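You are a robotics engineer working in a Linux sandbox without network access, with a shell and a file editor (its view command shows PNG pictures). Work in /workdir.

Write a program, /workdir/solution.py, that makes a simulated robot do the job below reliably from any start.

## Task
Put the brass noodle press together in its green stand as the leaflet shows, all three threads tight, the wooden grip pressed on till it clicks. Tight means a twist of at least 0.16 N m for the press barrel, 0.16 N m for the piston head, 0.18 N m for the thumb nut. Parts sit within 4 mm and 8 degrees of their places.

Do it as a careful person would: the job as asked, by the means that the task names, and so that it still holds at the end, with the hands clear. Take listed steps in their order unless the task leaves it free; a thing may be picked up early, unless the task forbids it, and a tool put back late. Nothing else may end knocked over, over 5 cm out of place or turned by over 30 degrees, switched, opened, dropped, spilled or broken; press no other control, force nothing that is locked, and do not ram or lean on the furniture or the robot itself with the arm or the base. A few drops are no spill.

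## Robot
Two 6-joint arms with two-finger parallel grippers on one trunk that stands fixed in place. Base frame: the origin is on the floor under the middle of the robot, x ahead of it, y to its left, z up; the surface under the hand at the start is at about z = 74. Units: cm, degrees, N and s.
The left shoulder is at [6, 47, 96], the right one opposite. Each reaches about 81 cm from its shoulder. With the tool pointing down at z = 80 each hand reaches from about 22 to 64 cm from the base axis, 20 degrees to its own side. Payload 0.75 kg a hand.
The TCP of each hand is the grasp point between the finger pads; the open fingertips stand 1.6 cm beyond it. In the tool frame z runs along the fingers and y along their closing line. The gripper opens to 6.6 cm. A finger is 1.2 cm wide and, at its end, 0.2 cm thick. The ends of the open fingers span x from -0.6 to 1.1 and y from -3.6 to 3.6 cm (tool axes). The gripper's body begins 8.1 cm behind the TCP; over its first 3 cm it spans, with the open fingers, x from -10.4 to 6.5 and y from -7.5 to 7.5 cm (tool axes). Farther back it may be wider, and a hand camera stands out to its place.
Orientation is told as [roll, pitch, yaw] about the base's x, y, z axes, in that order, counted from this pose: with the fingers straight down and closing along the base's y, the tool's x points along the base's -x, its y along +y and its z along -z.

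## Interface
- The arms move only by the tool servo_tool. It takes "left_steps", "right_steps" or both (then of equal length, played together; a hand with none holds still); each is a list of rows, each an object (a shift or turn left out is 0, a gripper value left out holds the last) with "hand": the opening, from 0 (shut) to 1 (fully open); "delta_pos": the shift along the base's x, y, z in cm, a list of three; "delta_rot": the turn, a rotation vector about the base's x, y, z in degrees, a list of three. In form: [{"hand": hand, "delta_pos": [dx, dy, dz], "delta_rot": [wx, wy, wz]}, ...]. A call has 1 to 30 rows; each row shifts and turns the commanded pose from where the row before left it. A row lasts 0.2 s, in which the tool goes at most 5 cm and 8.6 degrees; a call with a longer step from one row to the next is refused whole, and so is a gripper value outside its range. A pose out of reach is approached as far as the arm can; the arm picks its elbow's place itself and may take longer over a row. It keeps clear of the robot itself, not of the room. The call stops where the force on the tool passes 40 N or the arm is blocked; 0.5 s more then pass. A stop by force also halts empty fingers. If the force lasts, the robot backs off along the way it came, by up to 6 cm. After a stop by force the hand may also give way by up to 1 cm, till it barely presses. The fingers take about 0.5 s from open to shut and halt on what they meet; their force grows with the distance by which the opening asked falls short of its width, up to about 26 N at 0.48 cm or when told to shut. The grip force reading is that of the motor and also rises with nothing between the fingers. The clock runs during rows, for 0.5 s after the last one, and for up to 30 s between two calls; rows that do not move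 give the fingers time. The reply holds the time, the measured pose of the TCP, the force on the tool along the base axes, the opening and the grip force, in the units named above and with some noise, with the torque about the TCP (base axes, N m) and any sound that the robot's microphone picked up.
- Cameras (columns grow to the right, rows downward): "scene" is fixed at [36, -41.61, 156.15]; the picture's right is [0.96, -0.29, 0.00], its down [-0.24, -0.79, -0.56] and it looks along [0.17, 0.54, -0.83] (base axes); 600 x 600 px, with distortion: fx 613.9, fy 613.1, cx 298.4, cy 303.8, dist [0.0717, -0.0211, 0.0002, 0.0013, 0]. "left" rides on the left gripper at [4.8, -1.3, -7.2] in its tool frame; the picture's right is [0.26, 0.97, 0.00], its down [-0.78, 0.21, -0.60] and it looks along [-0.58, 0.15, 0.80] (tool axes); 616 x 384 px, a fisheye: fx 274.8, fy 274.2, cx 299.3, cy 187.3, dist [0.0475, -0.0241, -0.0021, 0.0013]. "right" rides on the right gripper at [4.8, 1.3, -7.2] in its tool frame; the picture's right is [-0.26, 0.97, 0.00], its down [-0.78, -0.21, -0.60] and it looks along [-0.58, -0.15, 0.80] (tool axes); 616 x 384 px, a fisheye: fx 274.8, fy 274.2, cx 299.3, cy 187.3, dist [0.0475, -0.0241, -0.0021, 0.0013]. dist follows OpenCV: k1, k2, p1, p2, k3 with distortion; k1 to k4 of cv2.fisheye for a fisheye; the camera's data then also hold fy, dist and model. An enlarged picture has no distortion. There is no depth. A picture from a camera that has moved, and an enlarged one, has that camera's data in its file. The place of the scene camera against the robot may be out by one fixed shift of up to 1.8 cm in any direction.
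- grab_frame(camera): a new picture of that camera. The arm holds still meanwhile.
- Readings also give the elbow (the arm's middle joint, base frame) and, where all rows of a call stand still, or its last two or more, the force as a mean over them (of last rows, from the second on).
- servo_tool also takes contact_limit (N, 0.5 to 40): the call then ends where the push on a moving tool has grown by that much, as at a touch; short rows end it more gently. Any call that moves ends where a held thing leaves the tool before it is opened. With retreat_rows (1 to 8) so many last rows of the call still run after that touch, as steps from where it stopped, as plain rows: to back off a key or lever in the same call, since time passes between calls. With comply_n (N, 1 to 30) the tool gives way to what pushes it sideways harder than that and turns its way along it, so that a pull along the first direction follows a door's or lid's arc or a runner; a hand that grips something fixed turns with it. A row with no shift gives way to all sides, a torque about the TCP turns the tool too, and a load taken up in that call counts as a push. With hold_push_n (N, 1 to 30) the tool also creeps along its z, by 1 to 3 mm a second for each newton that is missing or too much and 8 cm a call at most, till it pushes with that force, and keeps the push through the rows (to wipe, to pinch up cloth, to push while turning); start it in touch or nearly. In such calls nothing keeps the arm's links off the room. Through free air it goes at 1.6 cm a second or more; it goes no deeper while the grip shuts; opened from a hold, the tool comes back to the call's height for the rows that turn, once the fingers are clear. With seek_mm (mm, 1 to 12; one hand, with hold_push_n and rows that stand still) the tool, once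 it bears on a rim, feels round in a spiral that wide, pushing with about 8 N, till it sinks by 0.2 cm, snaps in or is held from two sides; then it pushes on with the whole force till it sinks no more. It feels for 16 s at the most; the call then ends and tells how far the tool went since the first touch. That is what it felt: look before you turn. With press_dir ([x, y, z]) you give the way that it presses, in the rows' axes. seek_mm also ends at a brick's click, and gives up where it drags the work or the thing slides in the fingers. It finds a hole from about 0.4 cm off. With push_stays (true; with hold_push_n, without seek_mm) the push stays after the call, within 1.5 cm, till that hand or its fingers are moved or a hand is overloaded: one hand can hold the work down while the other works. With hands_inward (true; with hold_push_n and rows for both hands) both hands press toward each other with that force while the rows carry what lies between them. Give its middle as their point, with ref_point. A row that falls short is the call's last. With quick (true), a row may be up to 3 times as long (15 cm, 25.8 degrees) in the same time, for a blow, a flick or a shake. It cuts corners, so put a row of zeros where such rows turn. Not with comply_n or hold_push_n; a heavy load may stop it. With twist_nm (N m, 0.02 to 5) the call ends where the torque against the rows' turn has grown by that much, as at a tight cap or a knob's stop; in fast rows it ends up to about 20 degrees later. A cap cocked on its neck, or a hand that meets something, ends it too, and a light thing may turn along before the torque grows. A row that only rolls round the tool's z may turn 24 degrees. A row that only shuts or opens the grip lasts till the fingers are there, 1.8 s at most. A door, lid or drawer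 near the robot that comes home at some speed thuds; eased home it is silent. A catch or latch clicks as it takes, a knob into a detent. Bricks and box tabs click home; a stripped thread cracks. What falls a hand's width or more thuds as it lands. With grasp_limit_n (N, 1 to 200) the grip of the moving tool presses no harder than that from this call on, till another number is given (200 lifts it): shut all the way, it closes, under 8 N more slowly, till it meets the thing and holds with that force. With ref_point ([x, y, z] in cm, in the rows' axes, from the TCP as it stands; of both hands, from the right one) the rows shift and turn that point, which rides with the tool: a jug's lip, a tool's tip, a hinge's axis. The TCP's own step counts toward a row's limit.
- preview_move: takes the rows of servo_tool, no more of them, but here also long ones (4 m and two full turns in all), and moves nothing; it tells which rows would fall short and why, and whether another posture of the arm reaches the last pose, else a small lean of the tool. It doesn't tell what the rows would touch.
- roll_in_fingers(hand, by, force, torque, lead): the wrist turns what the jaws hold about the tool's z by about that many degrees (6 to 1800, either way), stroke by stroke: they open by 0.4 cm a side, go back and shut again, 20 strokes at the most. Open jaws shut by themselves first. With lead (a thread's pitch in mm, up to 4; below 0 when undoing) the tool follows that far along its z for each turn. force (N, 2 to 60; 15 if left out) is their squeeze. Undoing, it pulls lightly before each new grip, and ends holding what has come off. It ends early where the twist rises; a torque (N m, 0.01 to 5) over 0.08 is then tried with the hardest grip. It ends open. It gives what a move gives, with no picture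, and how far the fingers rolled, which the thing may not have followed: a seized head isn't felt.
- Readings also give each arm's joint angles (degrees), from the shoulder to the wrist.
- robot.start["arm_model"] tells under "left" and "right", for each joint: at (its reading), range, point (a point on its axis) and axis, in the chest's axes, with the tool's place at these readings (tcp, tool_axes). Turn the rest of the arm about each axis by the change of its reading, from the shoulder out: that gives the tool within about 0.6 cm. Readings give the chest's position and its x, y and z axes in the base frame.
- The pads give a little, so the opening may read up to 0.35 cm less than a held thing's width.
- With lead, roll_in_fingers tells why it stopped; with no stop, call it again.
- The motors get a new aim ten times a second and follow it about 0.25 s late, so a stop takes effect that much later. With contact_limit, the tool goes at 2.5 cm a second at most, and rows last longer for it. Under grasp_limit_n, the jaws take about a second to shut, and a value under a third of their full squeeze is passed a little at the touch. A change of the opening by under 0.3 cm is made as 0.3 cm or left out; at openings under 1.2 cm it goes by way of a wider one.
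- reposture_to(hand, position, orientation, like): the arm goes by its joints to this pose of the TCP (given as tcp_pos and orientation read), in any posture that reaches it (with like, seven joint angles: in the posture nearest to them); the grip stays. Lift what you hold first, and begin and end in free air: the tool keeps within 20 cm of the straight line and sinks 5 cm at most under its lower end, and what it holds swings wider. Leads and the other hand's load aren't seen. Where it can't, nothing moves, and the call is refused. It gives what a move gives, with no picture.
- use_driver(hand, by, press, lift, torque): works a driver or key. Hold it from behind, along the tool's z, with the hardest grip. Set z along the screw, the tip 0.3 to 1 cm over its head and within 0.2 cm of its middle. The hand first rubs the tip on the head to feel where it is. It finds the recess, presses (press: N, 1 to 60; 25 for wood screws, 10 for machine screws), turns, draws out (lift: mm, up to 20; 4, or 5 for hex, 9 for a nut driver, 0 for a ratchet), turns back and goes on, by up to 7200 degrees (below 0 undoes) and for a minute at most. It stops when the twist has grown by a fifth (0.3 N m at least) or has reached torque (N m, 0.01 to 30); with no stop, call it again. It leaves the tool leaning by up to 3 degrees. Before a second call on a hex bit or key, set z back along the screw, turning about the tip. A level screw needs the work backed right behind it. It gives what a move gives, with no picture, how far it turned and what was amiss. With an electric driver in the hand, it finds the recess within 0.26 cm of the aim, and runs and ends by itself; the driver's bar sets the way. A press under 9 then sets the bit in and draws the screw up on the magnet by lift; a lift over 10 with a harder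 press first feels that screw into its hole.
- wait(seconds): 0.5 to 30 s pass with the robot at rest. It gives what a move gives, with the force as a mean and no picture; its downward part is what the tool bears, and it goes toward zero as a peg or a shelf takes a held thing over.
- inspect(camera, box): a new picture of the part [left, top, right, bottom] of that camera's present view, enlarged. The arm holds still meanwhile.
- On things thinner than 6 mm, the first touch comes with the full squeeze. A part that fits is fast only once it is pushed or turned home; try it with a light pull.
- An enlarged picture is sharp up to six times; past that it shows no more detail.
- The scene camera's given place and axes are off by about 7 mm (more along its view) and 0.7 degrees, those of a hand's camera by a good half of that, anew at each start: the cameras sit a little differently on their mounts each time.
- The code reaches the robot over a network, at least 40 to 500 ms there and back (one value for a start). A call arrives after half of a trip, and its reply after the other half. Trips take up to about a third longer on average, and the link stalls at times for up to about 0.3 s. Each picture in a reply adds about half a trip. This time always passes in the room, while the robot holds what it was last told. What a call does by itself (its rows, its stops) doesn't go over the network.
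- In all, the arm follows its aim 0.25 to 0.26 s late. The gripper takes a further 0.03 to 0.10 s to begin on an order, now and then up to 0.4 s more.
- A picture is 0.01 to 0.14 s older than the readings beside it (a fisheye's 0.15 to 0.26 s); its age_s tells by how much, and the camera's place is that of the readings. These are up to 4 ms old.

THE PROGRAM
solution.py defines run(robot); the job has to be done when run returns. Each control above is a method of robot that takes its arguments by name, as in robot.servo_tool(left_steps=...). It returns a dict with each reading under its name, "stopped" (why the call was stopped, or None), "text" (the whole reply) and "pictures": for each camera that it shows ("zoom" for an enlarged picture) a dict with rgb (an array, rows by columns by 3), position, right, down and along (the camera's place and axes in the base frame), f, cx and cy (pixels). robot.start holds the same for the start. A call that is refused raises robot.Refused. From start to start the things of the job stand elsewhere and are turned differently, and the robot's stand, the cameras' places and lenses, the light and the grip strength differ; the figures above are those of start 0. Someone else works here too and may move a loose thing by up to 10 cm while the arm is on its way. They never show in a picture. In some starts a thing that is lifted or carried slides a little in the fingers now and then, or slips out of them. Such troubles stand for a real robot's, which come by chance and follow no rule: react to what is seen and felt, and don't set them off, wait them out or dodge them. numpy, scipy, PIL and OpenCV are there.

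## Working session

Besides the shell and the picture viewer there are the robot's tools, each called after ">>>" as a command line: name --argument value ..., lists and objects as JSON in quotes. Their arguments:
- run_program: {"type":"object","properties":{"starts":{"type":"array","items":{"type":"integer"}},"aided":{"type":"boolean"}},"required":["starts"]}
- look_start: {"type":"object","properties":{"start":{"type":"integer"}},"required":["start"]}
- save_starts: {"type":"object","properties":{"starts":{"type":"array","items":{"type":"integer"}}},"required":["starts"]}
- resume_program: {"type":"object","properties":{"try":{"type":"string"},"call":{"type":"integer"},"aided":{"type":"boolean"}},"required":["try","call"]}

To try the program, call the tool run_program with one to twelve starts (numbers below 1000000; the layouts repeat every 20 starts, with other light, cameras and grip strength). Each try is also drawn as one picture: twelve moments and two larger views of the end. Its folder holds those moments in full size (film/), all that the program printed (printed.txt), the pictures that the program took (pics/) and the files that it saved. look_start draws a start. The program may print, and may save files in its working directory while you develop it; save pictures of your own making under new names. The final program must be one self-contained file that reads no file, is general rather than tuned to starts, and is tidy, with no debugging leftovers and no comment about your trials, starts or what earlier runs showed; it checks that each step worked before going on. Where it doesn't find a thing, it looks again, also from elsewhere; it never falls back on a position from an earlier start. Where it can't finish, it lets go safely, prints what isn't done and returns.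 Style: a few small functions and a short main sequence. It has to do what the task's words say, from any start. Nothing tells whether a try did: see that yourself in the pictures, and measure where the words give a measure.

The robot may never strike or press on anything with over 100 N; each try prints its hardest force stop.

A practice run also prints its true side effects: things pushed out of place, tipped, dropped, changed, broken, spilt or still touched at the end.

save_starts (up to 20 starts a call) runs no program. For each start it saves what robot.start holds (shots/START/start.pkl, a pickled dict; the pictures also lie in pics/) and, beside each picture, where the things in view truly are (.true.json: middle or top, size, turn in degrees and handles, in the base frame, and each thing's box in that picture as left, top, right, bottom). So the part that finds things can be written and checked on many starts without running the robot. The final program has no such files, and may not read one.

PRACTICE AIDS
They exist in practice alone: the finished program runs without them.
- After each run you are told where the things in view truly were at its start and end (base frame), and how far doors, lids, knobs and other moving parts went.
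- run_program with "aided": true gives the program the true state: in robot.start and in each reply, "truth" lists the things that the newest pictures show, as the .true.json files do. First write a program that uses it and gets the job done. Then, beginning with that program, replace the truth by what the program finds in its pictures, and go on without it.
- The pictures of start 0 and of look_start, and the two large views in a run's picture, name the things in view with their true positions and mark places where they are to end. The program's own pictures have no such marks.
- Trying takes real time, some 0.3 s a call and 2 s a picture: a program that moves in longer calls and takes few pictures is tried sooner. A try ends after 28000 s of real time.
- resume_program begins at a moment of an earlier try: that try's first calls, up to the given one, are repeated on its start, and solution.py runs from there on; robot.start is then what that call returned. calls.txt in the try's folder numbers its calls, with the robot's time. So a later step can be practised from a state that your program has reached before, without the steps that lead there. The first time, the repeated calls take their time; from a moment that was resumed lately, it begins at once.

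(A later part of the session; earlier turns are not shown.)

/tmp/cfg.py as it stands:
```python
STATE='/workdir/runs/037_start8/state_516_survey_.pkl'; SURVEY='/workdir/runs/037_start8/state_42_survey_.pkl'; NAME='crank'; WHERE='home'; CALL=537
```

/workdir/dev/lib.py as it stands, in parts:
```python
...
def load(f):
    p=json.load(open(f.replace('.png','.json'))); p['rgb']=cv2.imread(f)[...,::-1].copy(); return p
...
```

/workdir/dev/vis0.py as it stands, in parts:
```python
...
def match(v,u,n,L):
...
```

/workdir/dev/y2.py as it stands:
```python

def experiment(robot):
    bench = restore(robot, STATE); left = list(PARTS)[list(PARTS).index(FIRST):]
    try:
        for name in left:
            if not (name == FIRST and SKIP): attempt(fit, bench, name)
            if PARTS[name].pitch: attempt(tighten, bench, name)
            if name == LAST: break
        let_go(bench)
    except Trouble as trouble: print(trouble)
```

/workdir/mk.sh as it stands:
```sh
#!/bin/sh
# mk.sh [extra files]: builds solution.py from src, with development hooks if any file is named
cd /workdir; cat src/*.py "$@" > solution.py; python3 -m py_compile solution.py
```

```bash
cd /workdir && for s in 25 27 22; do echo "== $s"; grep -E "stroke .* (barrel|head) (left|right)" runs/049_start$s/notes.txt | awk '{k=$3; a[k]=a[k] "\n" $0; n[k]++} END{for(k in a){m=split(a[k],l,"\n"); for(i=2;i<=4;i++) print l[i]; print "   ..."; for(i=m-6;i<=m;i++) print l[i]}}' | cut -c1-170; done
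```

```text
== 25
    stroke 203 barrel left from 1 asked 90 0.13 hand 90  | barrel 89 ring 2 | tilt 1 [51.2, 4.0, 81.7] miss [-0.11 -0.    0.49] grip 33.4
    stroke 207 barrel left from 2 asked 90 0.13 hand 90  | barrel 89 ring 0 | tilt 0 [51.1, 4.1, 81.6] miss [0.08 0.16 0.26] grip 32.7
    stroke 211 barrel left from 2 asked 90 0.13 hand 90  | barrel 89 ring 0 | tilt 0 [51.2, 4.0, 81.5] miss [0.06 0.11 0.2 ] grip 32.9
   ...
    stroke 239 barrel left from 2 asked 90 0.13 hand 90  | barrel 90 ring 0 | tilt 0 [51.1, 4.1, 81.2] miss [0.   0.15 0.13] grip 32.6
    stroke 243 barrel left from 1 asked 90 0.13 hand 90  | barrel 90 ring 0 | tilt 0 [51.1, 4.0, 81.1] miss [0.02 0.13 0.16] grip 33.0
    stroke 247 barrel left from 1 asked 90 0.13 hand 90 STOP | barrel 89 ring 0 | tilt 0 [51.1, 3.9, 81.1] miss [0.01 0.17 0.07] grip 33.3
    stroke 251 barrel left from 2 asked 15 0.13 hand 1 STOP | barrel 2 ring -2 | tilt 1 [51.1, 4.1, 81.1] miss [-0.06 -0.19 -0.23] grip 32.7
    stroke 256 barrel left from 2 asked 15 - hand 13  | barrel 5 ring 2 | tilt 1 [51.1, 4.0, 81.1] miss [ 0.    0.06 -0.06] grip 33.3
    stroke 260 barrel left from 2 asked 15 - hand 14  | barrel -1 ring 0 | tilt 1 [51.1, 4.0, 81.1] miss [-0.12  0.02 -0.16] grip 32.8
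    stroke 264 barrel left from 1 asked 15 - hand 14  | barrel 1 ring 0 | tilt 1 [51.1, 4.0, 81.1] miss [0.09 0.06 0.05] grip 33.3
    stroke 325 head right from 94 asked 90 0.13 hand 90  | head 90 barrel 0 ring 0 | tilt 3 [51.9, 4.1, 89.9] miss [-0.2  -0.1   0.01] grip 33.2
    stroke 329 head right from 94 asked 90 0.13 hand 91  | head 90 barrel 1 ring 0 | tilt 1 [51.4, 4.1, 89.7] miss [-0.16 -0.11  0.01] grip 33.2
    stroke 333 head right from 94 asked 90 0.13 hand 90  | head 90 barrel 0 ring 0 | tilt 0 [51.3, 4.1, 89.7] miss [-0.06 -0.03  0.14] grip 33.4
   ...
    stroke 369 head right from 94 asked 90 0.13 hand 89 STOP | head 91 barrel 1 ring 1 | tilt 0 [51.3, 4.2, 89.2] miss [-0.2   0.13  0.07] grip 32.6
    stroke 373 head right from 94 asked 15 0.13 hand 14  | head 13 barrel 0 ring -1 | tilt 1 [51.3, 4.3, 89.2] miss [-0.06 -0.02 -0.23] grip 32.4
    stroke 377 head right from 94 asked 25 0.13 hand 2 STOP | head -3 barrel -3 ring -3 | tilt 1 [51.3, 4.0, 89.2] miss [ 0.1  -0.05 -0.01] grip 33.0
    stroke 382 head right from 24 asked 15 0.13 hand 9 STOP | head 3 barrel 3 ring 4 | tilt 0 [51.3, 4.2, 89.2] miss [-0.37  0.04  0.06] grip 33.2
    stroke 386 head right from 94 asked 15 - hand 14  | head 1 barrel 1 ring 1 | tilt 0 [51.2, 4.1, 89.2] miss [ 0.14 -0.05  0.34] grip 33.0
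    stroke 390 head right from 94 asked 15 - hand 14  | head 0 barrel 0 ring 0 | tilt 0 [51.2, 4.1, 89.2] miss [ 0.02 -0.09  0.07] grip 32.5
    stroke 394 head right from 93 asked 15 - hand 14  | head 0 barrel 0 ring 0 | tilt 0 [51.2, 4.1, 89.2] miss [ 0.07 -0.19 -0.04] grip 32.9
== 27
    stroke 165 barrel left from 1 asked 90 0.13 hand 90  | barrel 90 ring 2 | tilt 0 [51.2, 3.9, 81.6] miss [-0.05 -0.07  0.28] grip 30.2
    stroke 169 barrel left from 2 asked 90 0.13 hand 89  | barrel 89 ring 1 | tilt 0 [51.1, 4.0, 81.6] miss [-0.1  -0.09  0.36] grip 29.6
    stroke 173 barrel left from 2 asked 90 0.13 hand 89  | barrel 89 ring 0 | tilt 1 [51.1, 3.9, 81.6] miss [-0.08  0.06  0.25] grip 30.7
   ...
    stroke 205 barrel left from 2 asked 90 0.13 hand 90  | barrel 90 ring 0 | tilt 0 [51.1, 3.9, 81.1] miss [-0.06  0.08  0.34] grip 30.2
    stroke 209 barrel left from 2 asked 90 0.13 hand 89  | barrel 90 ring 0 | tilt 0 [51.2, 3.9, 81.1] miss [-0.35  0.07  0.01] grip 30.1
    stroke 213 barrel left from 1 asked 90 0.13 hand 7 STOP | barrel 4 ring -2 | tilt 0 [51.1, 4.0, 81.1] miss [-0.09 -0.06  0.  ] grip 30.3
    stroke 218 barrel left from -69 asked 15 0.13 hand 3 STOP | barrel 0 ring 0 | tilt 0 [51.2, 3.9, 81.1] miss [-0.2   0.04  0.15] grip 30.0
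    stroke 224 barrel left from 2 asked 15 - hand 14  | barrel 1 ring 2 | tilt 2 [51.3, 3.9, 81.2] miss [ 0.12  0.06 -0.1 ] grip 29.9
    stroke 228 barrel left from 1 asked 15 - hand 14  | barrel 0 ring -1 | tilt 2 [51.3, 3.8, 81.1] miss [-0.08  0.22 -0.23] grip 30.0
    stroke 232 barrel left from 2 asked 15 - hand 14  | barrel 1 ring 1 | tilt 1 [51.3, 3.9, 81.1] miss [-0.05  0.18 -0.24] grip 29.1
    stroke 328 head left from 1 asked 90 0.13 hand 89  | head 89 barrel 0 ring 0 | tilt 0 [51.1, 4.0, 89.7] miss [-0.04 -0.11  0.33] grip 30.2
    stroke 332 head left from 2 asked 90 0.13 hand 90  | head 90 barrel 0 ring 0 | tilt 0 [51.2, 3.8, 89.7] miss [-0.36 -0.14  0.15] grip 30.0
    stroke 336 head left from 2 asked 90 0.13 hand 89  | head 89 barrel 0 ring 0 | tilt 0 [51.3, 3.8, 89.7] miss [-0.17 -0.17  0.27] grip 30.1
   ...
    stroke 368 head left from 2 asked 90 0.13 hand 89  | head 88 barrel 0 ring 0 | tilt 0 [51.2, 3.8, 89.2] miss [-0.1  -0.06  0.07] grip 30.2
    stroke 372 head left from 1 asked 90 0.13 hand 89  | head 88 barrel 0 ring 1 | tilt 0 [51.2, 3.8, 89.2] miss [-0.17 -0.08  0.22] grip 30.0
    stroke 376 head left from 2 asked 90 0.13 hand 1 STOP | head 1 barrel -4 ring -5 | tilt 0 [51.2, 3.9, 89.2] miss [-0.12 -0.24 -0.12] grip 29.6
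    stroke 381 head left from -68 asked 15 0.13 hand 9 STOP | head 9 barrel 4 ring 4 | tilt 0 [51.2, 4.0, 89.2] miss [-0.17  0.12 -0.09] grip 30.0
    stroke 385 head left from 2 asked 15 - hand 14  | head 5 barrel 0 ring 1 | tilt 0 [51.2, 3.9, 89.2] miss [ 0.01  0.01 -0.09] grip 30.0
    stroke 389 head left from 1 asked 15 - hand 14  | head 0 barrel 0 ring 0 | tilt 0 [51.2, 3.8, 89.2] miss [-0.06  0.12 -0.05] grip 30.3
    stroke 393 head left from 2 asked 15 - hand 15  | head 0 barrel 0 ring 0 | tilt 0 [51.2, 3.8, 89.2] miss [-0.13 -0.03 -0.  ] grip 29.7
== 22
    stroke 158 barrel left from 0 asked 90 0.13 hand 90  | barrel 89 ring 4 | tilt 0 [51.1, 4.0, 81.6] miss [0.21 0.2  0.24] grip 32.6
    stroke 162 barrel left from 1 asked 90 0.13 hand 91  | barrel 91 ring 0 | tilt 0 [51.1, 4.0, 81.6] miss [0.08 0.22 0.18] grip 32.6
    stroke 166 barrel left from 1 asked 90 0.13 hand 90  | barrel 89 ring 0 | tilt 0 [51.1, 3.9, 81.5] miss [0.07 0.19 0.05] grip 33.3
   ...
    stroke 198 barrel left from 1 asked 90 0.13 hand 91  | barrel 90 ring 0 | tilt 0 [51.1, 3.9, 81.1] miss [0.05 0.28 0.05] grip 32.7
    stroke 202 barrel left from 1 asked 90 0.13 hand 90  | barrel 90 ring 0 | tilt 0 [51.2, 3.9, 81.1] miss [0.03 0.2  0.21] grip 32.6
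    stroke 206 barrel left from 1 asked 90 0.13 hand 56 STOP | barrel 53 ring -1 | tilt 1 [51.2, 3.8, 81.1] miss [-0.22  0.27 -0.09] grip 33.2
    stroke 210 barrel left from 2 asked 15 0.13 hand 2 STOP | barrel -1 ring -1 | tilt 0 [51.1, 4.0, 81.0] miss [-0.03 -0.1  -0.15] grip 33.4
    stroke 215 barrel left from 1 asked 15 - hand 14  | barrel 3 ring 2 | tilt 0 [51.1, 3.9, 81.1] miss [-0.19  0.22 -0.22] grip 33.3
    stroke 219 barrel left from 2 asked 15 - hand 14  | barrel 0 ring 0 | tilt 0 [51.1, 3.9, 81.0] miss [ 0.02  0.1  -0.  ] grip 33.6
    stroke 223 barrel left from 1 asked 15 - hand 14  | barrel 1 ring 0 | tilt 0 [51.1, 3.9, 81.0] miss [ 0.06  0.11 -0.04] grip 32.8
    stroke 276 head right from 94 asked 90 0.13 hand 89  | head 89 barrel 0 ring 0 | tilt 0 [51.1, 3.9, 89.7] miss [0.05 0.2  0.41] grip 33.1
    stroke 280 head right from 93 asked 90 0.13 hand 90  | head 89 barrel 1 ring 1 | tilt 0 [51.1, 3.9, 89.7] miss [ 0.08 -0.05  0.29] grip 33.1
    stroke 284 head right from 94 asked 90 0.13 hand 89  | head 89 barrel 0 ring -1 | tilt 0 [51.2, 4.0, 89.6] miss [0.1  0.09 0.6 ] grip 33.2
   ...
    stroke 312 head right from 94 asked 90 0.13 hand 90  | head 90 barrel 0 ring 0 | tilt 0 [51.2, 4.1, 89.3] miss [ 0.01 -0.13  0.03] grip 33.2
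    stroke 316 head right from 94 asked 90 0.13 hand 89  | head 89 barrel -1 ring -1 | tilt 0 [51.2, 4.0, 89.2] miss [0.13 0.03 0.47] grip 33.5
    stroke 320 head right from 93 asked 90 0.13 hand 89 STOP | head 89 barrel 1 ring 1 | tilt 0 [51.2, 4.1, 89.2] miss [ 0.14 -0.21  0.46] grip 33.0
    stroke 326 head right from 94 asked 15 0.13 hand 2 STOP | head 2 barrel -4 ring -3 | tilt 0 [51.1, 4.0, 89.2] miss [-0.05  0.03 -0.32] grip 32.8
    stroke 333 head right from 94 asked 15 - hand 14  | head 12 barrel 7 ring 3 | tilt 1 [51.0, 4.0, 89.2] miss [ 0.03 -0.03 -0.07] grip 33.3
    stroke 337 head right from 94 asked 15 - hand 15  | head 1 barrel 0 ring 1 | tilt 0 [51.1, 4.1, 89.2] miss [-0.03  0.1  -0.16] grip 32.7
    stroke 341 head right from 94 asked 15 - hand 14  | head 0 barrel 1 ring 0 | tilt 0 [51.1, 4.1, 89.2] miss [-0.08  0.16  0.14] grip 32.8
```

```bash
cd /workdir && python - <<'E'
import cv2, numpy as np, glob
ims=[]
for s in range(32,44):
    im=cv2.imread(f'runs/051_start{s}/film.png')
    print(s, im.shape, sorted(glob.glob(f'runs/051_start{s}/film/*'))[-3:], len(glob.glob(f'runs/051_start{s}/pics/*.png')))
E
```

```text
32 (1000, 1280, 3) ['runs/051_start32/film/09_1162s.png', 'runs/051_start32/film/10_1432s.png', 'runs/051_start32/film/11_1635s.png'] 115
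33 (1000, 1280, 3) ['runs/051_start33/film/09_1221s.png', 'runs/051_start33/film/10_1426s.png', 'runs/051_start33/film/11_1632s.png'] 113
34 (1000, 1280, 3) ['runs/051_start34/film/09_1414s.png', 'runs/051_start34/film/10_1747s.png', 'runs/051_start34/film/11_2043s.png'] 118
35 (1000, 1280, 3) ['runs/051_start35/film/09_1228s.png', 'runs/051_start35/film/10_1521s.png', 'runs/051_start35/film/11_1700s.png'] 114
36 (1000, 1280, 3) ['runs/051_start36/film/09_1240s.png', 'runs/051_start36/film/10_1531s.png', 'runs/051_start36/film/11_1754s.png'] 113
37 (1000, 1280, 3) ['runs/051_start37/film/09_1523s.png', 'runs/051_start37/film/10_1780s.png', 'runs/051_start37/film/11_2107s.png'] 139
38 (1000, 1280, 3) ['runs/051_start38/film/09_1360s.png', 'runs/051_start38/film/10_1684s.png', 'runs/051_start38/film/11_1932s.png'] 114
39 (1000, 1280, 3) ['runs/051_start39/film/09_1356s.png', 'runs/051_start39/film/10_1593s.png', 'runs/051_start39/film/11_1897s.png'] 118
40 (1000, 1280, 3) ['runs/051_start40/film/09_1229s.png', 'runs/051_start40/film/10_1515s.png', 'runs/051_start40/film/11_1765s.png'] 124
41 (1000, 1280, 3) ['runs/051_start41/film/09_1236s.png', 'runs/051_start41/film/10_1446s.png', 'runs/051_start41/film/11_1660s.png'] 114
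42 (1000, 1280, 3) ['runs/051_start42/film/09_1239s.png', 'runs/051_start42/film/10_1531s.png', 'runs/051_start42/film/11_1743s.png'] 118
43 (1000, 1280, 3) ['runs/051_start43/film/09_1364s.png', 'runs/051_start43/film/10_1685s.png', 'runs/051_start43/film/11_1892s.png'] 126
```

```bash
cd /workdir && python - <<'E'
import pickle,glob,re,numpy as np
for d in sorted(glob.glob('runs/049_start*')+glob.glob('runs/050_start*')):
    log=pickle.load(open(d+'/log.pkl','rb'))
    L=open(d+'/notes.txt').read().split('\n')
    out=[]
    for part in('barrel','head'):
        tot=0; zs=[]
        for l in L:
            m=re.match(r'\s+stroke (\d+) '+part+r' .*\| '+part+r' (-?\d+)',l)
            if not m: continue
            c=int(m[1]); tot+=int(m[2])
            for k in (c+1,c+2):
                t={x['name'].split()[-1]:x for x in log[k][2].get('truth',[])}
                if part in t and tot<1000: zs.append(t[part]['centre'][2]+tot*.2/360)
        if zs: out.append(f"{part} sum {tot} z0 {np.mean(zs):.3f}±{np.std(zs)/np.sqrt(len(zs)/2):.3f} zend {np.mean(zs)-tot*.2/360:.3f}")
    last={}
    for e in log[-12:]:
        for x in e[2].get('truth',[]): last[x['name'].split()[-1]]=x
    print(d[5:],' | '.join(out),[ (n,last[n]['centre'][2],last[n]['foot_top_z']) for n in('disc','barrel','head','crank') if n in last])
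print(last['barrel'])
E
```

```text
049_start20 barrel sum 1135 z0 81.672±0.008 zend 81.042 | head sum 1083 z0 89.769±0.007 zend 89.168 [('disc', 76.7, [76.6, 76.8]), ('barrel', 81.0, [76.8, 85.3]), ('head', 89.2, [82.7, 95.6]), ('crank', 94.7, [92.8, 96.5])]
049_start21 barrel sum 1139 z0 81.671±0.007 zend 81.038 | head sum 1123 z0 89.775±0.008 zend 89.151 [('disc', 76.7, [76.6, 76.8]), ('barrel', 81.0, [76.8, 85.3]), ('head', 89.2, [82.7, 95.6]), ('crank', 94.7, [92.8, 96.5])]
049_start22 barrel sum 1136 z0 81.672±0.008 zend 81.041 | head sum 1084 z0 89.769±0.008 zend 89.167 [('disc', 76.7, [76.6, 76.8]), ('barrel', 81.0, [76.8, 85.3]), ('head', 89.2, [82.7, 95.6]), ('crank', 94.7, [92.8, 96.5])]
049_start23 barrel sum 1134 z0 81.671±0.007 zend 81.041 | head sum 1082 z0 89.770±0.007 zend 89.169 [('disc', 76.7, [76.6, 76.8]), ('barrel', 81.0, [76.8, 85.3]), ('head', 89.2, [82.7, 95.6]), ('crank', 94.7, [92.8, 96.5])]
049_start24  [('disc', 76.7, [76.6, 76.8]), ('barrel', 79.1, [74.9, 83.4]), ('head', 81.3, [74.9, 87.8]), ('crank', 76.7, [74.9, 78.6])]
049_start25 barrel sum 1082 z0 81.671±0.008 zend 81.070 | head sum 1105 z0 89.777±0.008 zend 89.163 [('disc', 76.7, [76.6, 76.8]), ('barrel', 81.1, [76.8, 85.3]), ('head', 89.2, [82.7, 95.6]), ('crank', 94.7, [92.8, 96.5])]
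049_start26 barrel sum 1133 z0 81.671±0.007 zend 81.042 | head sum 1084 z0 89.772±0.008 zend 89.169 [('disc', 76.7, [76.6, 76.8]), ('barrel', 81.0, [76.8, 85.3]), ('head', 89.2, [82.7, 95.6]), ('crank', 94.7, [92.8, 96.5])]
049_start27 barrel sum 1083 z0 81.672±0.008 zend 81.070 | head sum 1080 z0 89.770±0.008 zend 89.170 [('disc', 76.7, [76.6, 76.8]), ('barrel', 81.1, [76.8, 85.3]), ('head', 89.2, [82.7, 95.6]), ('crank', 94.7, [92.8, 96.5])]
049_start28 barrel sum 1134 z0 81.672±0.008 zend 81.042 | head sum 1080 z0 89.772±0.007 zend 89.172 [('disc', 76.7, [76.6, 76.8]), ('barrel', 81.0, [76.8, 85.3]), ('head', 89.2, [82.7, 95.6]), ('crank', 94.7, [92.8, 96.5])]
049_start29 barrel sum 1135 z0 81.671±0.007 zend 81.041 | head sum 1081 z0 89.771±0.008 zend 89.170 [('disc', 76.7, [76.6, 76.8]), ('barrel', 81.0, [76.8, 85.3]), ('head', 89.2, [82.7, 95.6]), ('crank', 94.7, [92.8, 96.5])]
049_start30 barrel sum 1136 z0 81.670±0.008 zend 81.039 | head sum 1081 z0 89.768±0.007 zend 89.167 [('disc', 76.7, [76.6, 76.8]), ('barrel', 81.0, [76.8, 85.3]), ('head', 89.2, [82.7, 95.6]), ('crank', 94.7, [92.8, 96.5])]
049_start31 barrel sum 1134 z0 81.670±0.008 zend 81.040 | head sum 1082 z0 89.767±0.008 zend 89.166 [('disc', 76.7, [76.6, 76.8]), ('barrel', 81.0, [76.8, 85.3]), ('head', 89.2, [82.7, 95.6]), ('crank', 94.7, [92.8, 96.5])]
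050_start21 barrel sum 1134 z0 81.670±0.007 zend 81.040 | head sum 1082 z0 89.774±0.008 zend 89.173 [('disc', 76.7, [76.6, 76.8]), ('barrel', 81.0, [76.8, 85.3]), ('head', 89.2, [82.7, 95.6]), ('crank', 94.7, [92.8, 96.5])]
050_start24 barrel sum 1135 z0 81.671±0.008 zend 81.041 | head sum 1083 z0 89.773±0.008 zend 89.172 [('disc', 76.7, [76.6, 76.8]), ('barrel', 81.0, [76.8, 85.3]), ('head', 89.2, [82.7, 95.6]), ('crank', 94.7, [92.8, 96.5])]
{'name': 'press barrel', 'centre': [51.2, 4.0, 81.0], 'size': [9.8, 5.0, 8.5], 'yaw': 178.0, 'tilt': 0, 'foot_top_z': [76.8, 85.3]}
```

```bash
cd /workdir && for d in $(ls -d runs/0[1-4]*_start* | grep -v 049); do f=$d/notes.txt; [ -f $f ] || f=$d/printed.txt; for p in barrel head nut; do awk -v p=$p -v d=$d '
/^place/ && index($0,p){inplace=1} 
inplace && /grip (left|right)/ && /TRUE/ {rel=$0; sub(/.*TRUE/,"",rel); inplace=0}
$1=="stroke" && $3==p {n++; for(i=1;i<=NF;i++) if($i=="|"){ s+=$(i+2); last=last" "$(i+2); break}}
END{if(s>1000) print p,d,"released",rel,"| sum",s, "|", substr(last,length(last)-25)}' $f; done; done | sort | cut -c1-150; for s in 25 27 22 23 26; do echo == $s; awk '/^place.*barrel/{p=1} p&&/^ +stroke /{exit} p' runs/049_start$s/notes.txt | grep -E "lower|grip |barrel held|TROUBLE|>>" | cut -c1-190 | tail -8; done
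```

```text
barrel runs/037_start0 released  [51.1, 4.1, 81.7] yaw -124.0 tilt 0 | sum 1137 | -3 2 1 -3 0 3 -1 1 0 0 1 0
barrel runs/037_start1 released  [51.0, 4.0, 81.9] yaw -130.0 tilt 4 | sum 1136 | 89 90 90 89 90 62 -1 3 1 1
barrel runs/037_start16 released  [51.1, 4.1, 81.7] yaw -124.0 tilt 0 | sum 1136 | 4 4 -1 -1 -1 3 0 0 0 1 0 0
barrel runs/037_start17 released  [51.2, 4.0, 81.7] yaw -124.0 tilt 0 | sum 1136 |  90 89 90 90 89 56 0 3 0 0
barrel runs/037_start19 released  [51.0, 4.0, 81.7] yaw -125.0 tilt 0 | sum 1135 |  0 -1 1 0 -2 2 0 0 0 1 0 0
barrel runs/037_start3 released  [51.0, 4.0, 81.7] yaw -123.0 tilt 0 | sum 1134 |  91 90 89 90 91 51 1 2 1 0
barrel runs/037_start5 released  [51.1, 4.1, 81.7] yaw -123.0 tilt 0 | sum 1136 |  1 -2 1 1 -3 3 0 0 0 0 1 0
barrel runs/037_start7 released  [51.1, 4.1, 81.7] yaw -121.0 tilt 0 | sum 1135 | 89 91 90 90 90 49 -1 7 0 0
barrel runs/037_start8 released  [51.1, 4.1, 81.7] yaw -124.0 tilt 0 | sum 1135 | -2 2 0 -3 0 4 -3 2 1 0 0 0
barrel runs/037_start9 released  [51.1, 4.0, 81.7] yaw -123.0 tilt 0 | sum 1137 | 3 3 0 -1 -1 3 0 0 0 1 -1 1
head runs/037_start0 released  [51.2, 3.9, 89.8] yaw -65.0 tilt 0 | sum 1082 |  -3 3 0 -2 0 0 1 0 1 0 0 0
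head runs/037_start1 released  [51.1, 3.9, 89.8] yaw -62.0 tilt 0 | sum 1082 | 90 89 91 90 90 79 13 1 0 0
head runs/037_start16 released  [51.1, 4.0, 89.8] yaw -70.0 tilt 0 | sum 1078 | 3 1 2 -3 -1 -1 1 2 0 0 0 0
head runs/037_start17 released  [51.1, 3.9, 89.8] yaw -65.0 tilt 0 | sum 1080 |  86 90 89 90 89 11 0 1 0 0
head runs/037_start19 released  [51.2, 3.8, 89.8] yaw -65.0 tilt 0 | sum 1082 | -4 4 1 -3 -1 1 2 1 0 0 0 0
head runs/037_start3 released  [51.1, 3.9, 89.8] yaw -64.0 tilt 0 | sum 1081 | 0 89 91 88 91 90 9 0 1 0 0
head runs/037_start5 released  [51.1, 4.0, 89.8] yaw -65.0 tilt 0 | sum 1083 |  1 0 0 -2 2 -1 2 1 0 0 0 0
head runs/037_start7 released  [51.2, 4.0, 89.8] yaw -65.0 tilt 0 | sum 1088 | 90 90 89 89 90 89 2 15 2 0
head runs/037_start8 released  [51.2, 4.0, 89.8] yaw -70.0 tilt 0 | sum 1082 | 4 2 -1 -1 0 1 1 0 -1 3 0 0
head runs/037_start9 released  [51.2, 3.9, 89.8] yaw -65.0 tilt 0 | sum 1083 | -3 1 1 -3 0 1 -2 3 0 1 0 0
nut runs/037_start0 released  [51.2, 3.8, 96.1] yaw -109.0 tilt 0 | sum 2184 | 3 3 1 -2 2 0 0 0 0 0 0 0 1
nut runs/037_start1 released  [51.2, 4.1, 96.1] yaw -110.0 tilt 0 | sum 2172 |  91 88 91 88 92 35 1 0 1 0
nut runs/037_start16 released  [51.1, 4.0, 96.1] yaw -109.0 tilt 0 | sum 2188 |  2 2 0 0 0 -1 2 -2 2 0 1 0
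nut runs/037_start17 released  [51.2, 3.9, 96.1] yaw -110.0 tilt 0 | sum 2181 |  2 -3 3 -2 2 0 -1 -1 3 0 0
nut runs/037_start19 released  [51.2, 3.9, 96.1] yaw -109.0 tilt 0 | sum 2173 |  89 69 1 0 1 0 0 1 0 0 0 0
nut runs/037_start3 released  [51.2, 3.9, 96.1] yaw -108.0 tilt 0 | sum 2174 |  87 93 88 92 87 14 0 5 2 0
nut runs/037_start5 released  [51.2, 4.1, 96.1] yaw -19.0 tilt 0 | sum 2185 | 9 5 1 0 0 1 0 0 -1 2 0 0 1
nut runs/037_start9 released  [51.2, 3.8, 96.1] yaw -103.0 tilt 0 | sum 2187 | -2 3 0 0 0 -2 3 -2 2 0 0 0
== 25
  look 169 left barrel held True m=0.53 moved [ 0.19 -0.03 -0.05 -0.7  -0.88  0.03] sd [0.01 0.01 0.01] ERR [0.02 0.04 0.02 0.   0.69 1.  ]
  look 175 left barrel held True m=0.53 moved [ 0.06  0.1  -0.04 -0.   -0.06 -0.02] sd [0.01 0.01 0.01] ERR [ 0.03 -0.03  0.07  0.    0.15  0.  ]
    lower left calls 184-187 miss [ 0.    0.05 -0.06] F [-1.  -0.6  1.8]
  look 188 left barrel held True m=0.55 moved [-0.03  0.11 -0.04 -0.07  0.36  0.05] sd [0.01 0.01 0.01] ERR [-0.03  0.08  0.1   0.    0.59  1.  ]
    grip left calls 189-189 6.46 -> 6.5 TRUE [51.1, 4.1, 81.7] yaw -125.0 tilt 0
    grip left calls 194-194 6.6 -> 6.5 TRUE [51.1, 4.1, 81.7] yaw -125.0 tilt 0
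    lower left calls 199-201 miss [-0.   -0.14 -0.05] F [-2.1  2.   3.2]
== 27
  look 136 left barrel held True m=0.56 moved [ 0.11 -0.12 -0.45 -0.81 -1.31 -0.01] sd [0.01 0.01 0.01] ERR [0.01 0.04 0.1  0.   1.18 0.  ]
  look 141 left barrel held True m=0.58 moved [-0.02 -0.    0.04  0.03 -0.02  0.  ] sd [0.01 0.01 0.01] ERR [-0.02  0.01  0.13  0.    0.62  1.  ]
    lower left calls 144-147 miss [-0.03  0.01  0.01] F [ 0.  -2.   3.7]
  look 148 left barrel held True m=0.56 moved [-0.04  0.01  0.04  0.18  0.15 -0.03] sd [0.01 0.01 0.01] ERR [-0.03 -0.01  0.1   0.    0.42  1.  ]
    grip left calls 149-149 6.46 -> 6.48 TRUE [51.1, 4.0, 81.7] yaw -122.0 tilt 0
    grip left calls 154-154 6.6 -> 6.48 TRUE [51.1, 4.0, 81.7] yaw -122.0 tilt 0
    lower left calls 161-163 miss [ 0.04 -0.09 -0.06] F [ 2.6 -3.2  2.7]
== 22
  look 129 left barrel held True m=0.49 moved [ 0.12 -0.02  0.07 -0.92 -0.58  0.03] sd [0.01 0.01 0.01] ERR [ 0.06 -0.03  0.11  0.    0.73  1.  ]
  look 134 left barrel held True m=0.50 moved [ 0.01  0.08 -0.03 -0.08 -0.02 -0.04] sd [0.01 0.01 0.01] ERR [-0.02  0.03  0.07  0.    0.1   0.  ]
    lower left calls 138-140 miss [-0.02 -0.01 -0.07] F [-2.5  1.   0.4]
  look 141 left barrel held True m=0.48 moved [ 0.    0.08 -0.05 -0.3  -0.18  0.03] sd [0.01 0.01 0.01] ERR [0.   0.   0.09 0.   0.42 1.  ]
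    grip left calls 142-142 6.46 -> 6.5 TRUE [51.1, 4.1, 81.7] yaw -125.0 tilt 0
    grip left calls 147-147 6.6 -> 6.5 TRUE [51.1, 4.1, 81.7] yaw -125.0 tilt 0
    lower left calls 152-156 miss [-0.03 -0.11  0.14] F [ 2.8 -3.7  2.9]
== 23
  look 130 left barrel held True m=0.49 moved [ 0.11 -0.16  0.03 -1.43 -0.3   0.  ] sd [0.01 0.01 0.01] ERR [-0.05 -0.01  0.16  0.    1.49  1.  ]
  look 138 left barrel held True m=0.48 moved [-0.1  -0.02  0.04 -0.17 -0.02 -0.02] sd [0.01 0.01 0.01] ERR [-0.07  0.02  0.03  0.    0.19  0.  ]
    lower left calls 142-144 miss [-0.11  0.02 -0.03] F [ 3.4 -5.   2.1]
  look 145 left barrel held True m=0.47 moved [-0.05 -0.03  0.01 -0.3  -0.32  0.05] sd [0.01 0.01 0.01] ERR [-0.04  0.04  0.08  0.    0.95  1.  ]
    grip left calls 146-146 6.46 -> 6.49 TRUE [51.1, 4.0, 81.7] yaw -124.0 tilt 0
    grip left calls 151-151 6.6 -> 6.49 TRUE [51.1, 4.0, 81.7] yaw -124.0 tilt 0
    lower left calls 156-159 miss [-0.05 -0.02 -0.02] F [-1.3  0.4  3.1]
== 26
  look 132 left barrel held True m=0.58 moved [ 0.19 -0.09 -0.23 -1.07 -1.68 -0.06] sd [0.01 0.01 0.01] ERR [-0.13  0.06  0.03  0.    1.55  0.  ]
  look 137 left barrel held True m=0.59 moved [ 0.05  0.08 -0.1   0.08 -0.02 -0.06] sd [0.01 0.01 0.01] ERR [-0.05 -0.03  0.09  0.    0.4   1.  ]
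    lower left calls 141-148 miss [-0.11  0.17 -0.1 ] F [-1.4  0.5  0.3]
  look 149 left barrel held True m=0.58 moved [ 0.06  0.08 -0.06 -0.06 -0.09 -0.02] sd [0.01 0.01 0.01] ERR [-0.05  0.03  0.07  0.    1.08  0.  ]
    grip left calls 150-150 6.46 -> 6.48 TRUE [51.2, 4.0, 81.7] yaw -122.0 tilt 0
    grip left calls 155-155 6.6 -> 6.48 TRUE [51.2, 4.0, 81.7] yaw -122.0 tilt 0
    lower left calls 160-164 miss [-0.1  -0.11  0.03] F [ 1.7 -2.8  4. ]
```

```bash
cd /workdir && cat res.sh; python - <<'E'
import pickle,glob,re,numpy as np
for s in (22,23,25,27):
    d=f'runs/049_start{s}'
    log=pickle.load(open(d+'/log.pkl','rb'))
    L=open(d+'/notes.txt').read().split('\n')
    print('==',d, sorted(x.split('/')[-1] for x in glob.glob(d+'/state_*tight*')))
    calls=[int(m[1]) for l in L if (m:=re.match(r'\s+stroke (\d+) barrel',l))]
    for c in calls[:2]+calls[-7:]:
        t={x['name'].split()[-1]:x for x in log[c][2].get('truth',[])}
        u={x['name'].split()[-1]:x for x in log[c+1][2].get('truth',[])}
        print(c,'Tz grip/stroke/open',[log[k][2]['left_torque'][2] for k in(c-1,c,c+1)],'|',*[f"{n} {t[n]['centre']} {t[n]['foot_top_z']} {t[n]['yaw']:.0f}->{u[n]['yaw']:.0f};" for n in('disc','barrel') if n in t and n in u],'ring',t['ring']['yaw'],u['ring']['yaw'])
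E
```

```text
#!/bin/sh
# res.sh statefile first last skipfit
cd /workdir; echo "STATE,FIRST,LAST,SKIP='/workdir/$1','$2','$3',${4:-0}" > /tmp/cfg.py; ./mk.sh dev/wrap.py /tmp/cfg.py dev/y2.py
== runs/049_start22 ['state_226_tight_barrel.pkl', 'state_344_tight_head.pkl', 'state_622_tight_nut.pkl']
158 Tz grip/stroke/open [0.2, 0.2, 0.04] | disc [51.0, 4.0, 76.7] [76.6, 76.8] 178->178; barrel [51.1, 4.0, 81.6] [77.4, 85.9] 146->146; ring -92.0 -92.0
162 Tz grip/stroke/open [0.07, 0.13, 0.07] | disc [51.0, 4.0, 76.7] [76.6, 76.8] 178->178; barrel [51.1, 4.0, 81.6] [77.3, 85.8] 55->55; ring -92.0 -92.0
198 Tz grip/stroke/open [0.03, 0.15, 0.13] | disc [51.0, 3.9, 76.7] [76.6, 76.8] 179->179; barrel [51.1, 3.9, 81.1] [76.9, 85.4] -35->-35; ring -92.0 -92.0
202 Tz grip/stroke/open [-0.07, 0.09, 0.09] | disc [51.0, 3.9, 76.7] [76.6, 76.8] 179->179; barrel [51.2, 3.9, 81.1] [76.8, 85.4] -125->-125; ring -92.0 -92.0
206 Tz grip/stroke/open [0.12, -0.25, -0.11] | disc [51.0, 3.9, 76.7] [76.6, 76.9] 180->180; barrel [51.2, 3.8, 81.1] [76.7, 85.4] -178->-178; ring -91.0 -91.0
210 Tz grip/stroke/open [-0.03, -0.13, -0.02] | disc [51.0, 4.0, 76.7] [76.6, 76.8] -179->-179; barrel [51.1, 4.0, 81.0] [76.8, 85.3] -178->-177; ring -90.0 -90.0
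215 Tz grip/stroke/open [0.03, 0.7, 0.04] | disc [51.0, 3.9, 76.7] [76.6, 76.8] 178->178; barrel [51.1, 3.9, 81.1] [76.8, 85.3] 180->180; ring -93.0 -92.0
219 Tz grip/stroke/open [0.0, 0.65, 0.09] | disc [51.0, 3.9, 76.7] [76.6, 76.8] 178->178; barrel [51.1, 3.9, 81.0] [76.8, 85.3] 179->180; ring -93.0 -92.0
223 Tz grip/stroke/open [0.11, 0.6, 0.12] | disc [51.0, 3.9, 76.7] [76.6, 76.8] 178->178; barrel [51.1, 3.9, 81.0] [76.8, 85.3] 179->179; ring -93.0 -92.0
== runs/049_start23 ['state_231_tight_barrel.pkl', 'state_353_tight_head.pkl', 'state_609_tight_nut.pkl']
161 Tz grip/stroke/open [-0.11, 0.14, 0.05] | disc [51.0, 4.1, 76.7] [76.6, 76.8] 157->157; barrel [51.1, 4.0, 81.6] [77.4, 85.9] 145->145; ring -92.0 -92.0
165 Tz grip/stroke/open [0.12, 0.14, 0.07] | disc [51.0, 4.1, 76.7] [76.6, 76.8] 157->157; barrel [51.1, 4.0, 81.6] [77.3, 85.8] 56->56; ring -92.0 -92.0
201 Tz grip/stroke/open [-0.09, 0.14, 0.07] | disc [51.0, 4.1, 76.7] [76.6, 76.8] 157->157; barrel [51.1, 4.0, 81.1] [76.9, 85.4] -29->-29; ring -92.0 -92.0
205 Tz grip/stroke/open [0.02, 0.15, -0.02] | disc [51.1, 3.9, 76.7] [76.6, 76.8] 158->158; barrel [51.1, 3.9, 81.1] [76.8, 85.3] -119->-119; ring -92.0 -92.0
209 Tz grip/stroke/open [-0.01, -0.21, -0.03] | disc [51.1, 3.9, 76.7] [76.6, 76.8] 160->160; barrel [51.1, 3.9, 81.1] [76.8, 85.3] -173->-172; ring -90.0 -89.0
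215 Tz grip/stroke/open [-0.03, -0.18, 0.06] | disc [51.0, 4.1, 76.7] [76.6, 76.8] 159->159; barrel [51.1, 4.0, 81.0] [76.8, 85.3] -174->-174; ring -91.0 -91.0
220 Tz grip/stroke/open [0.03, 0.74, 0.01] | disc [51.1, 4.0, 76.7] [76.6, 76.8] 157->158; barrel [51.1, 3.9, 81.1] [76.8, 85.3] -178->-178; ring -93.0 -92.0
224 Tz grip/stroke/open [-0.06, 0.87, 0.14] | disc [51.1, 4.0, 76.7] [76.6, 76.8] 157->158; barrel [51.2, 3.9, 81.1] [76.8, 85.3] -178->-178; ring -93.0 -92.0
228 Tz grip/stroke/open [0.1, 1.03, 0.11] | disc [51.1, 4.0, 76.7] [76.6, 76.8] 157->158; barrel [51.2, 4.0, 81.1] [76.8, 85.3] -179->-178; ring -93.0 -92.0
== runs/049_start25 ['state_267_tight_barrel.pkl', 'state_397_tight_head.pkl', 'state_651_tight_nut.pkl']
203 Tz grip/stroke/open [0.15, 0.13, -0.01] | disc [51.1, 4.0, 76.7] [76.6, 76.9] -65->-65; barrel [51.2, 4.0, 81.7] [77.3, 86.0] 146->146; ring -92.0 -92.0
207 Tz grip/stroke/open [-0.06, 0.19, -0.01] | disc [51.1, 4.1, 76.7] [76.6, 76.8] -65->-65; barrel [51.1, 4.1, 81.6] [77.3, 85.9] 57->57; ring -92.0 -92.0
239 Tz grip/stroke/open [-0.04, 0.14, -0.05] | disc [51.2, 4.1, 76.7] [76.6, 76.8] -65->-65; barrel [51.1, 4.1, 81.2] [76.9, 85.4] 59->59; ring -92.0 -92.0
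243 Tz grip/stroke/open [-0.17, 0.16, 0.1] | disc [51.2, 4.0, 76.7] [76.6, 76.8] -65->-65; barrel [51.1, 4.0, 81.1] [76.9, 85.4] -31->-31; ring -92.0 -92.0
247 Tz grip/stroke/open [-0.07, -0.14, -0.11] | disc [51.2, 4.0, 76.7] [76.6, 76.8] -65->-65; barrel [51.1, 3.9, 81.1] [76.8, 85.3] -120->-120; ring -92.0 -92.0
251 Tz grip/stroke/open [-0.11, -0.14, 0.0] | disc [51.1, 4.1, 76.7] [76.6, 76.9] -63->-62; barrel [51.1, 4.1, 81.1] [76.8, 85.4] -122->-122; ring -90.0 -90.0
256 Tz grip/stroke/open [0.1, 0.68, 0.01] | disc [51.2, 3.9, 76.7] [76.6, 76.9] -65->-65; barrel [51.1, 4.0, 81.1] [76.8, 85.4] -127->-127; ring -93.0 -92.0
260 Tz grip/stroke/open [-0.05, 0.63, -0.02] | disc [51.2, 4.0, 76.7] [76.6, 76.9] -65->-65; barrel [51.1, 4.0, 81.1] [76.8, 85.4] -127->-126; ring -93.0 -92.0
264 Tz grip/stroke/open [-0.13, 0.68, -0.02] | disc [51.2, 4.0, 76.7] [76.6, 76.9] -65->-65; barrel [51.1, 4.0, 81.1] [76.8, 85.4] -127->-127; ring -93.0 -92.0
== runs/049_start27 ['state_235_tight_barrel.pkl', 'state_396_tight_head.pkl', 'state_639_tight_nut.pkl']
165 Tz grip/stroke/open [0.2, 0.19, 0.15] | disc [51.2, 3.9, 76.7] [76.6, 76.8] -61->-61; barrel [51.2, 3.9, 81.6] [77.4, 85.9] 148->148; ring -91.0 -91.0
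169 Tz grip/stroke/open [0.15, 0.2, 0.1] | disc [51.1, 4.0, 76.7] [76.6, 76.8] -62->-62; barrel [51.1, 4.0, 81.6] [77.3, 85.8] 59->59; ring -92.0 -92.0
205 Tz grip/stroke/open [0.15, 0.17, 0.18] | disc [51.1, 3.9, 76.7] [76.6, 76.8] -63->-63; barrel [51.1, 3.9, 81.1] [76.9, 85.4] -29->-29; ring -92.0 -92.0
209 Tz grip/stroke/open [0.07, 0.18, 0.0] | disc [51.2, 3.9, 76.7] [76.6, 76.8] -62->-62; barrel [51.2, 3.9, 81.1] [76.8, 85.3] -119->-119; ring -92.0 -92.0
213 Tz grip/stroke/open [-0.12, -0.11, 0.03] | disc [51.2, 4.0, 76.7] [76.6, 76.8] -61->-60; barrel [51.1, 4.0, 81.1] [76.8, 85.4] -123->-123; ring -90.0 -90.0
218 Tz grip/stroke/open [-0.07, -0.2, -0.08] | disc [51.2, 3.9, 76.7] [76.6, 76.8] -60->-60; barrel [51.2, 3.9, 81.1] [76.8, 85.3] -123->-123; ring -90.0 -90.0
224 Tz grip/stroke/open [-0.07, 0.69, 0.11] | disc [51.2, 3.9, 76.8] [76.6, 77.0] -63->-62; barrel [51.3, 3.9, 81.2] [76.7, 85.6] -125->-124; ring -92.0 -92.0
228 Tz grip/stroke/open [-0.12, 0.7, 0.09] | disc [51.2, 3.9, 76.8] [76.6, 77.0] -62->-61; barrel [51.3, 3.8, 81.1] [76.8, 85.5] -125->-124; ring -93.0 -91.0
232 Tz grip/stroke/open [0.15, 0.8, 0.14] | disc [51.2, 3.8, 76.8] [76.6, 76.9] -62->-62; barrel [51.3, 3.9, 81.1] [76.8, 85.5] -125->-125; ring -93.0 -92.0
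```

```bash
cd /workdir && python - <<'E'
import cv2, numpy as np, glob
ims=[]
for s in range(32,44):
    f=sorted(glob.glob(f'runs/051_start{s}/film/11_*'))[-1]
    im=cv2.imread(f); h=im.shape[0]
    c=im[int(h*.08):int(h*.92),int(h*.12):int(h*.96)]
    c=cv2.resize(c,(400,400),interpolation=cv2.INTER_AREA)
    cv2.putText(c,str(s),(6,26),0,.9,(0,0,0),4); cv2.putText(c,str(s),(6,26),0,.9,(255,255,255),2)
    ims.append(c)
cv2.imwrite('/tmp/ends.png',np.vstack([np.hstack(ims[i:i+4]) for i in range(0,12,4)]))
E
```

```text
(no output)
```

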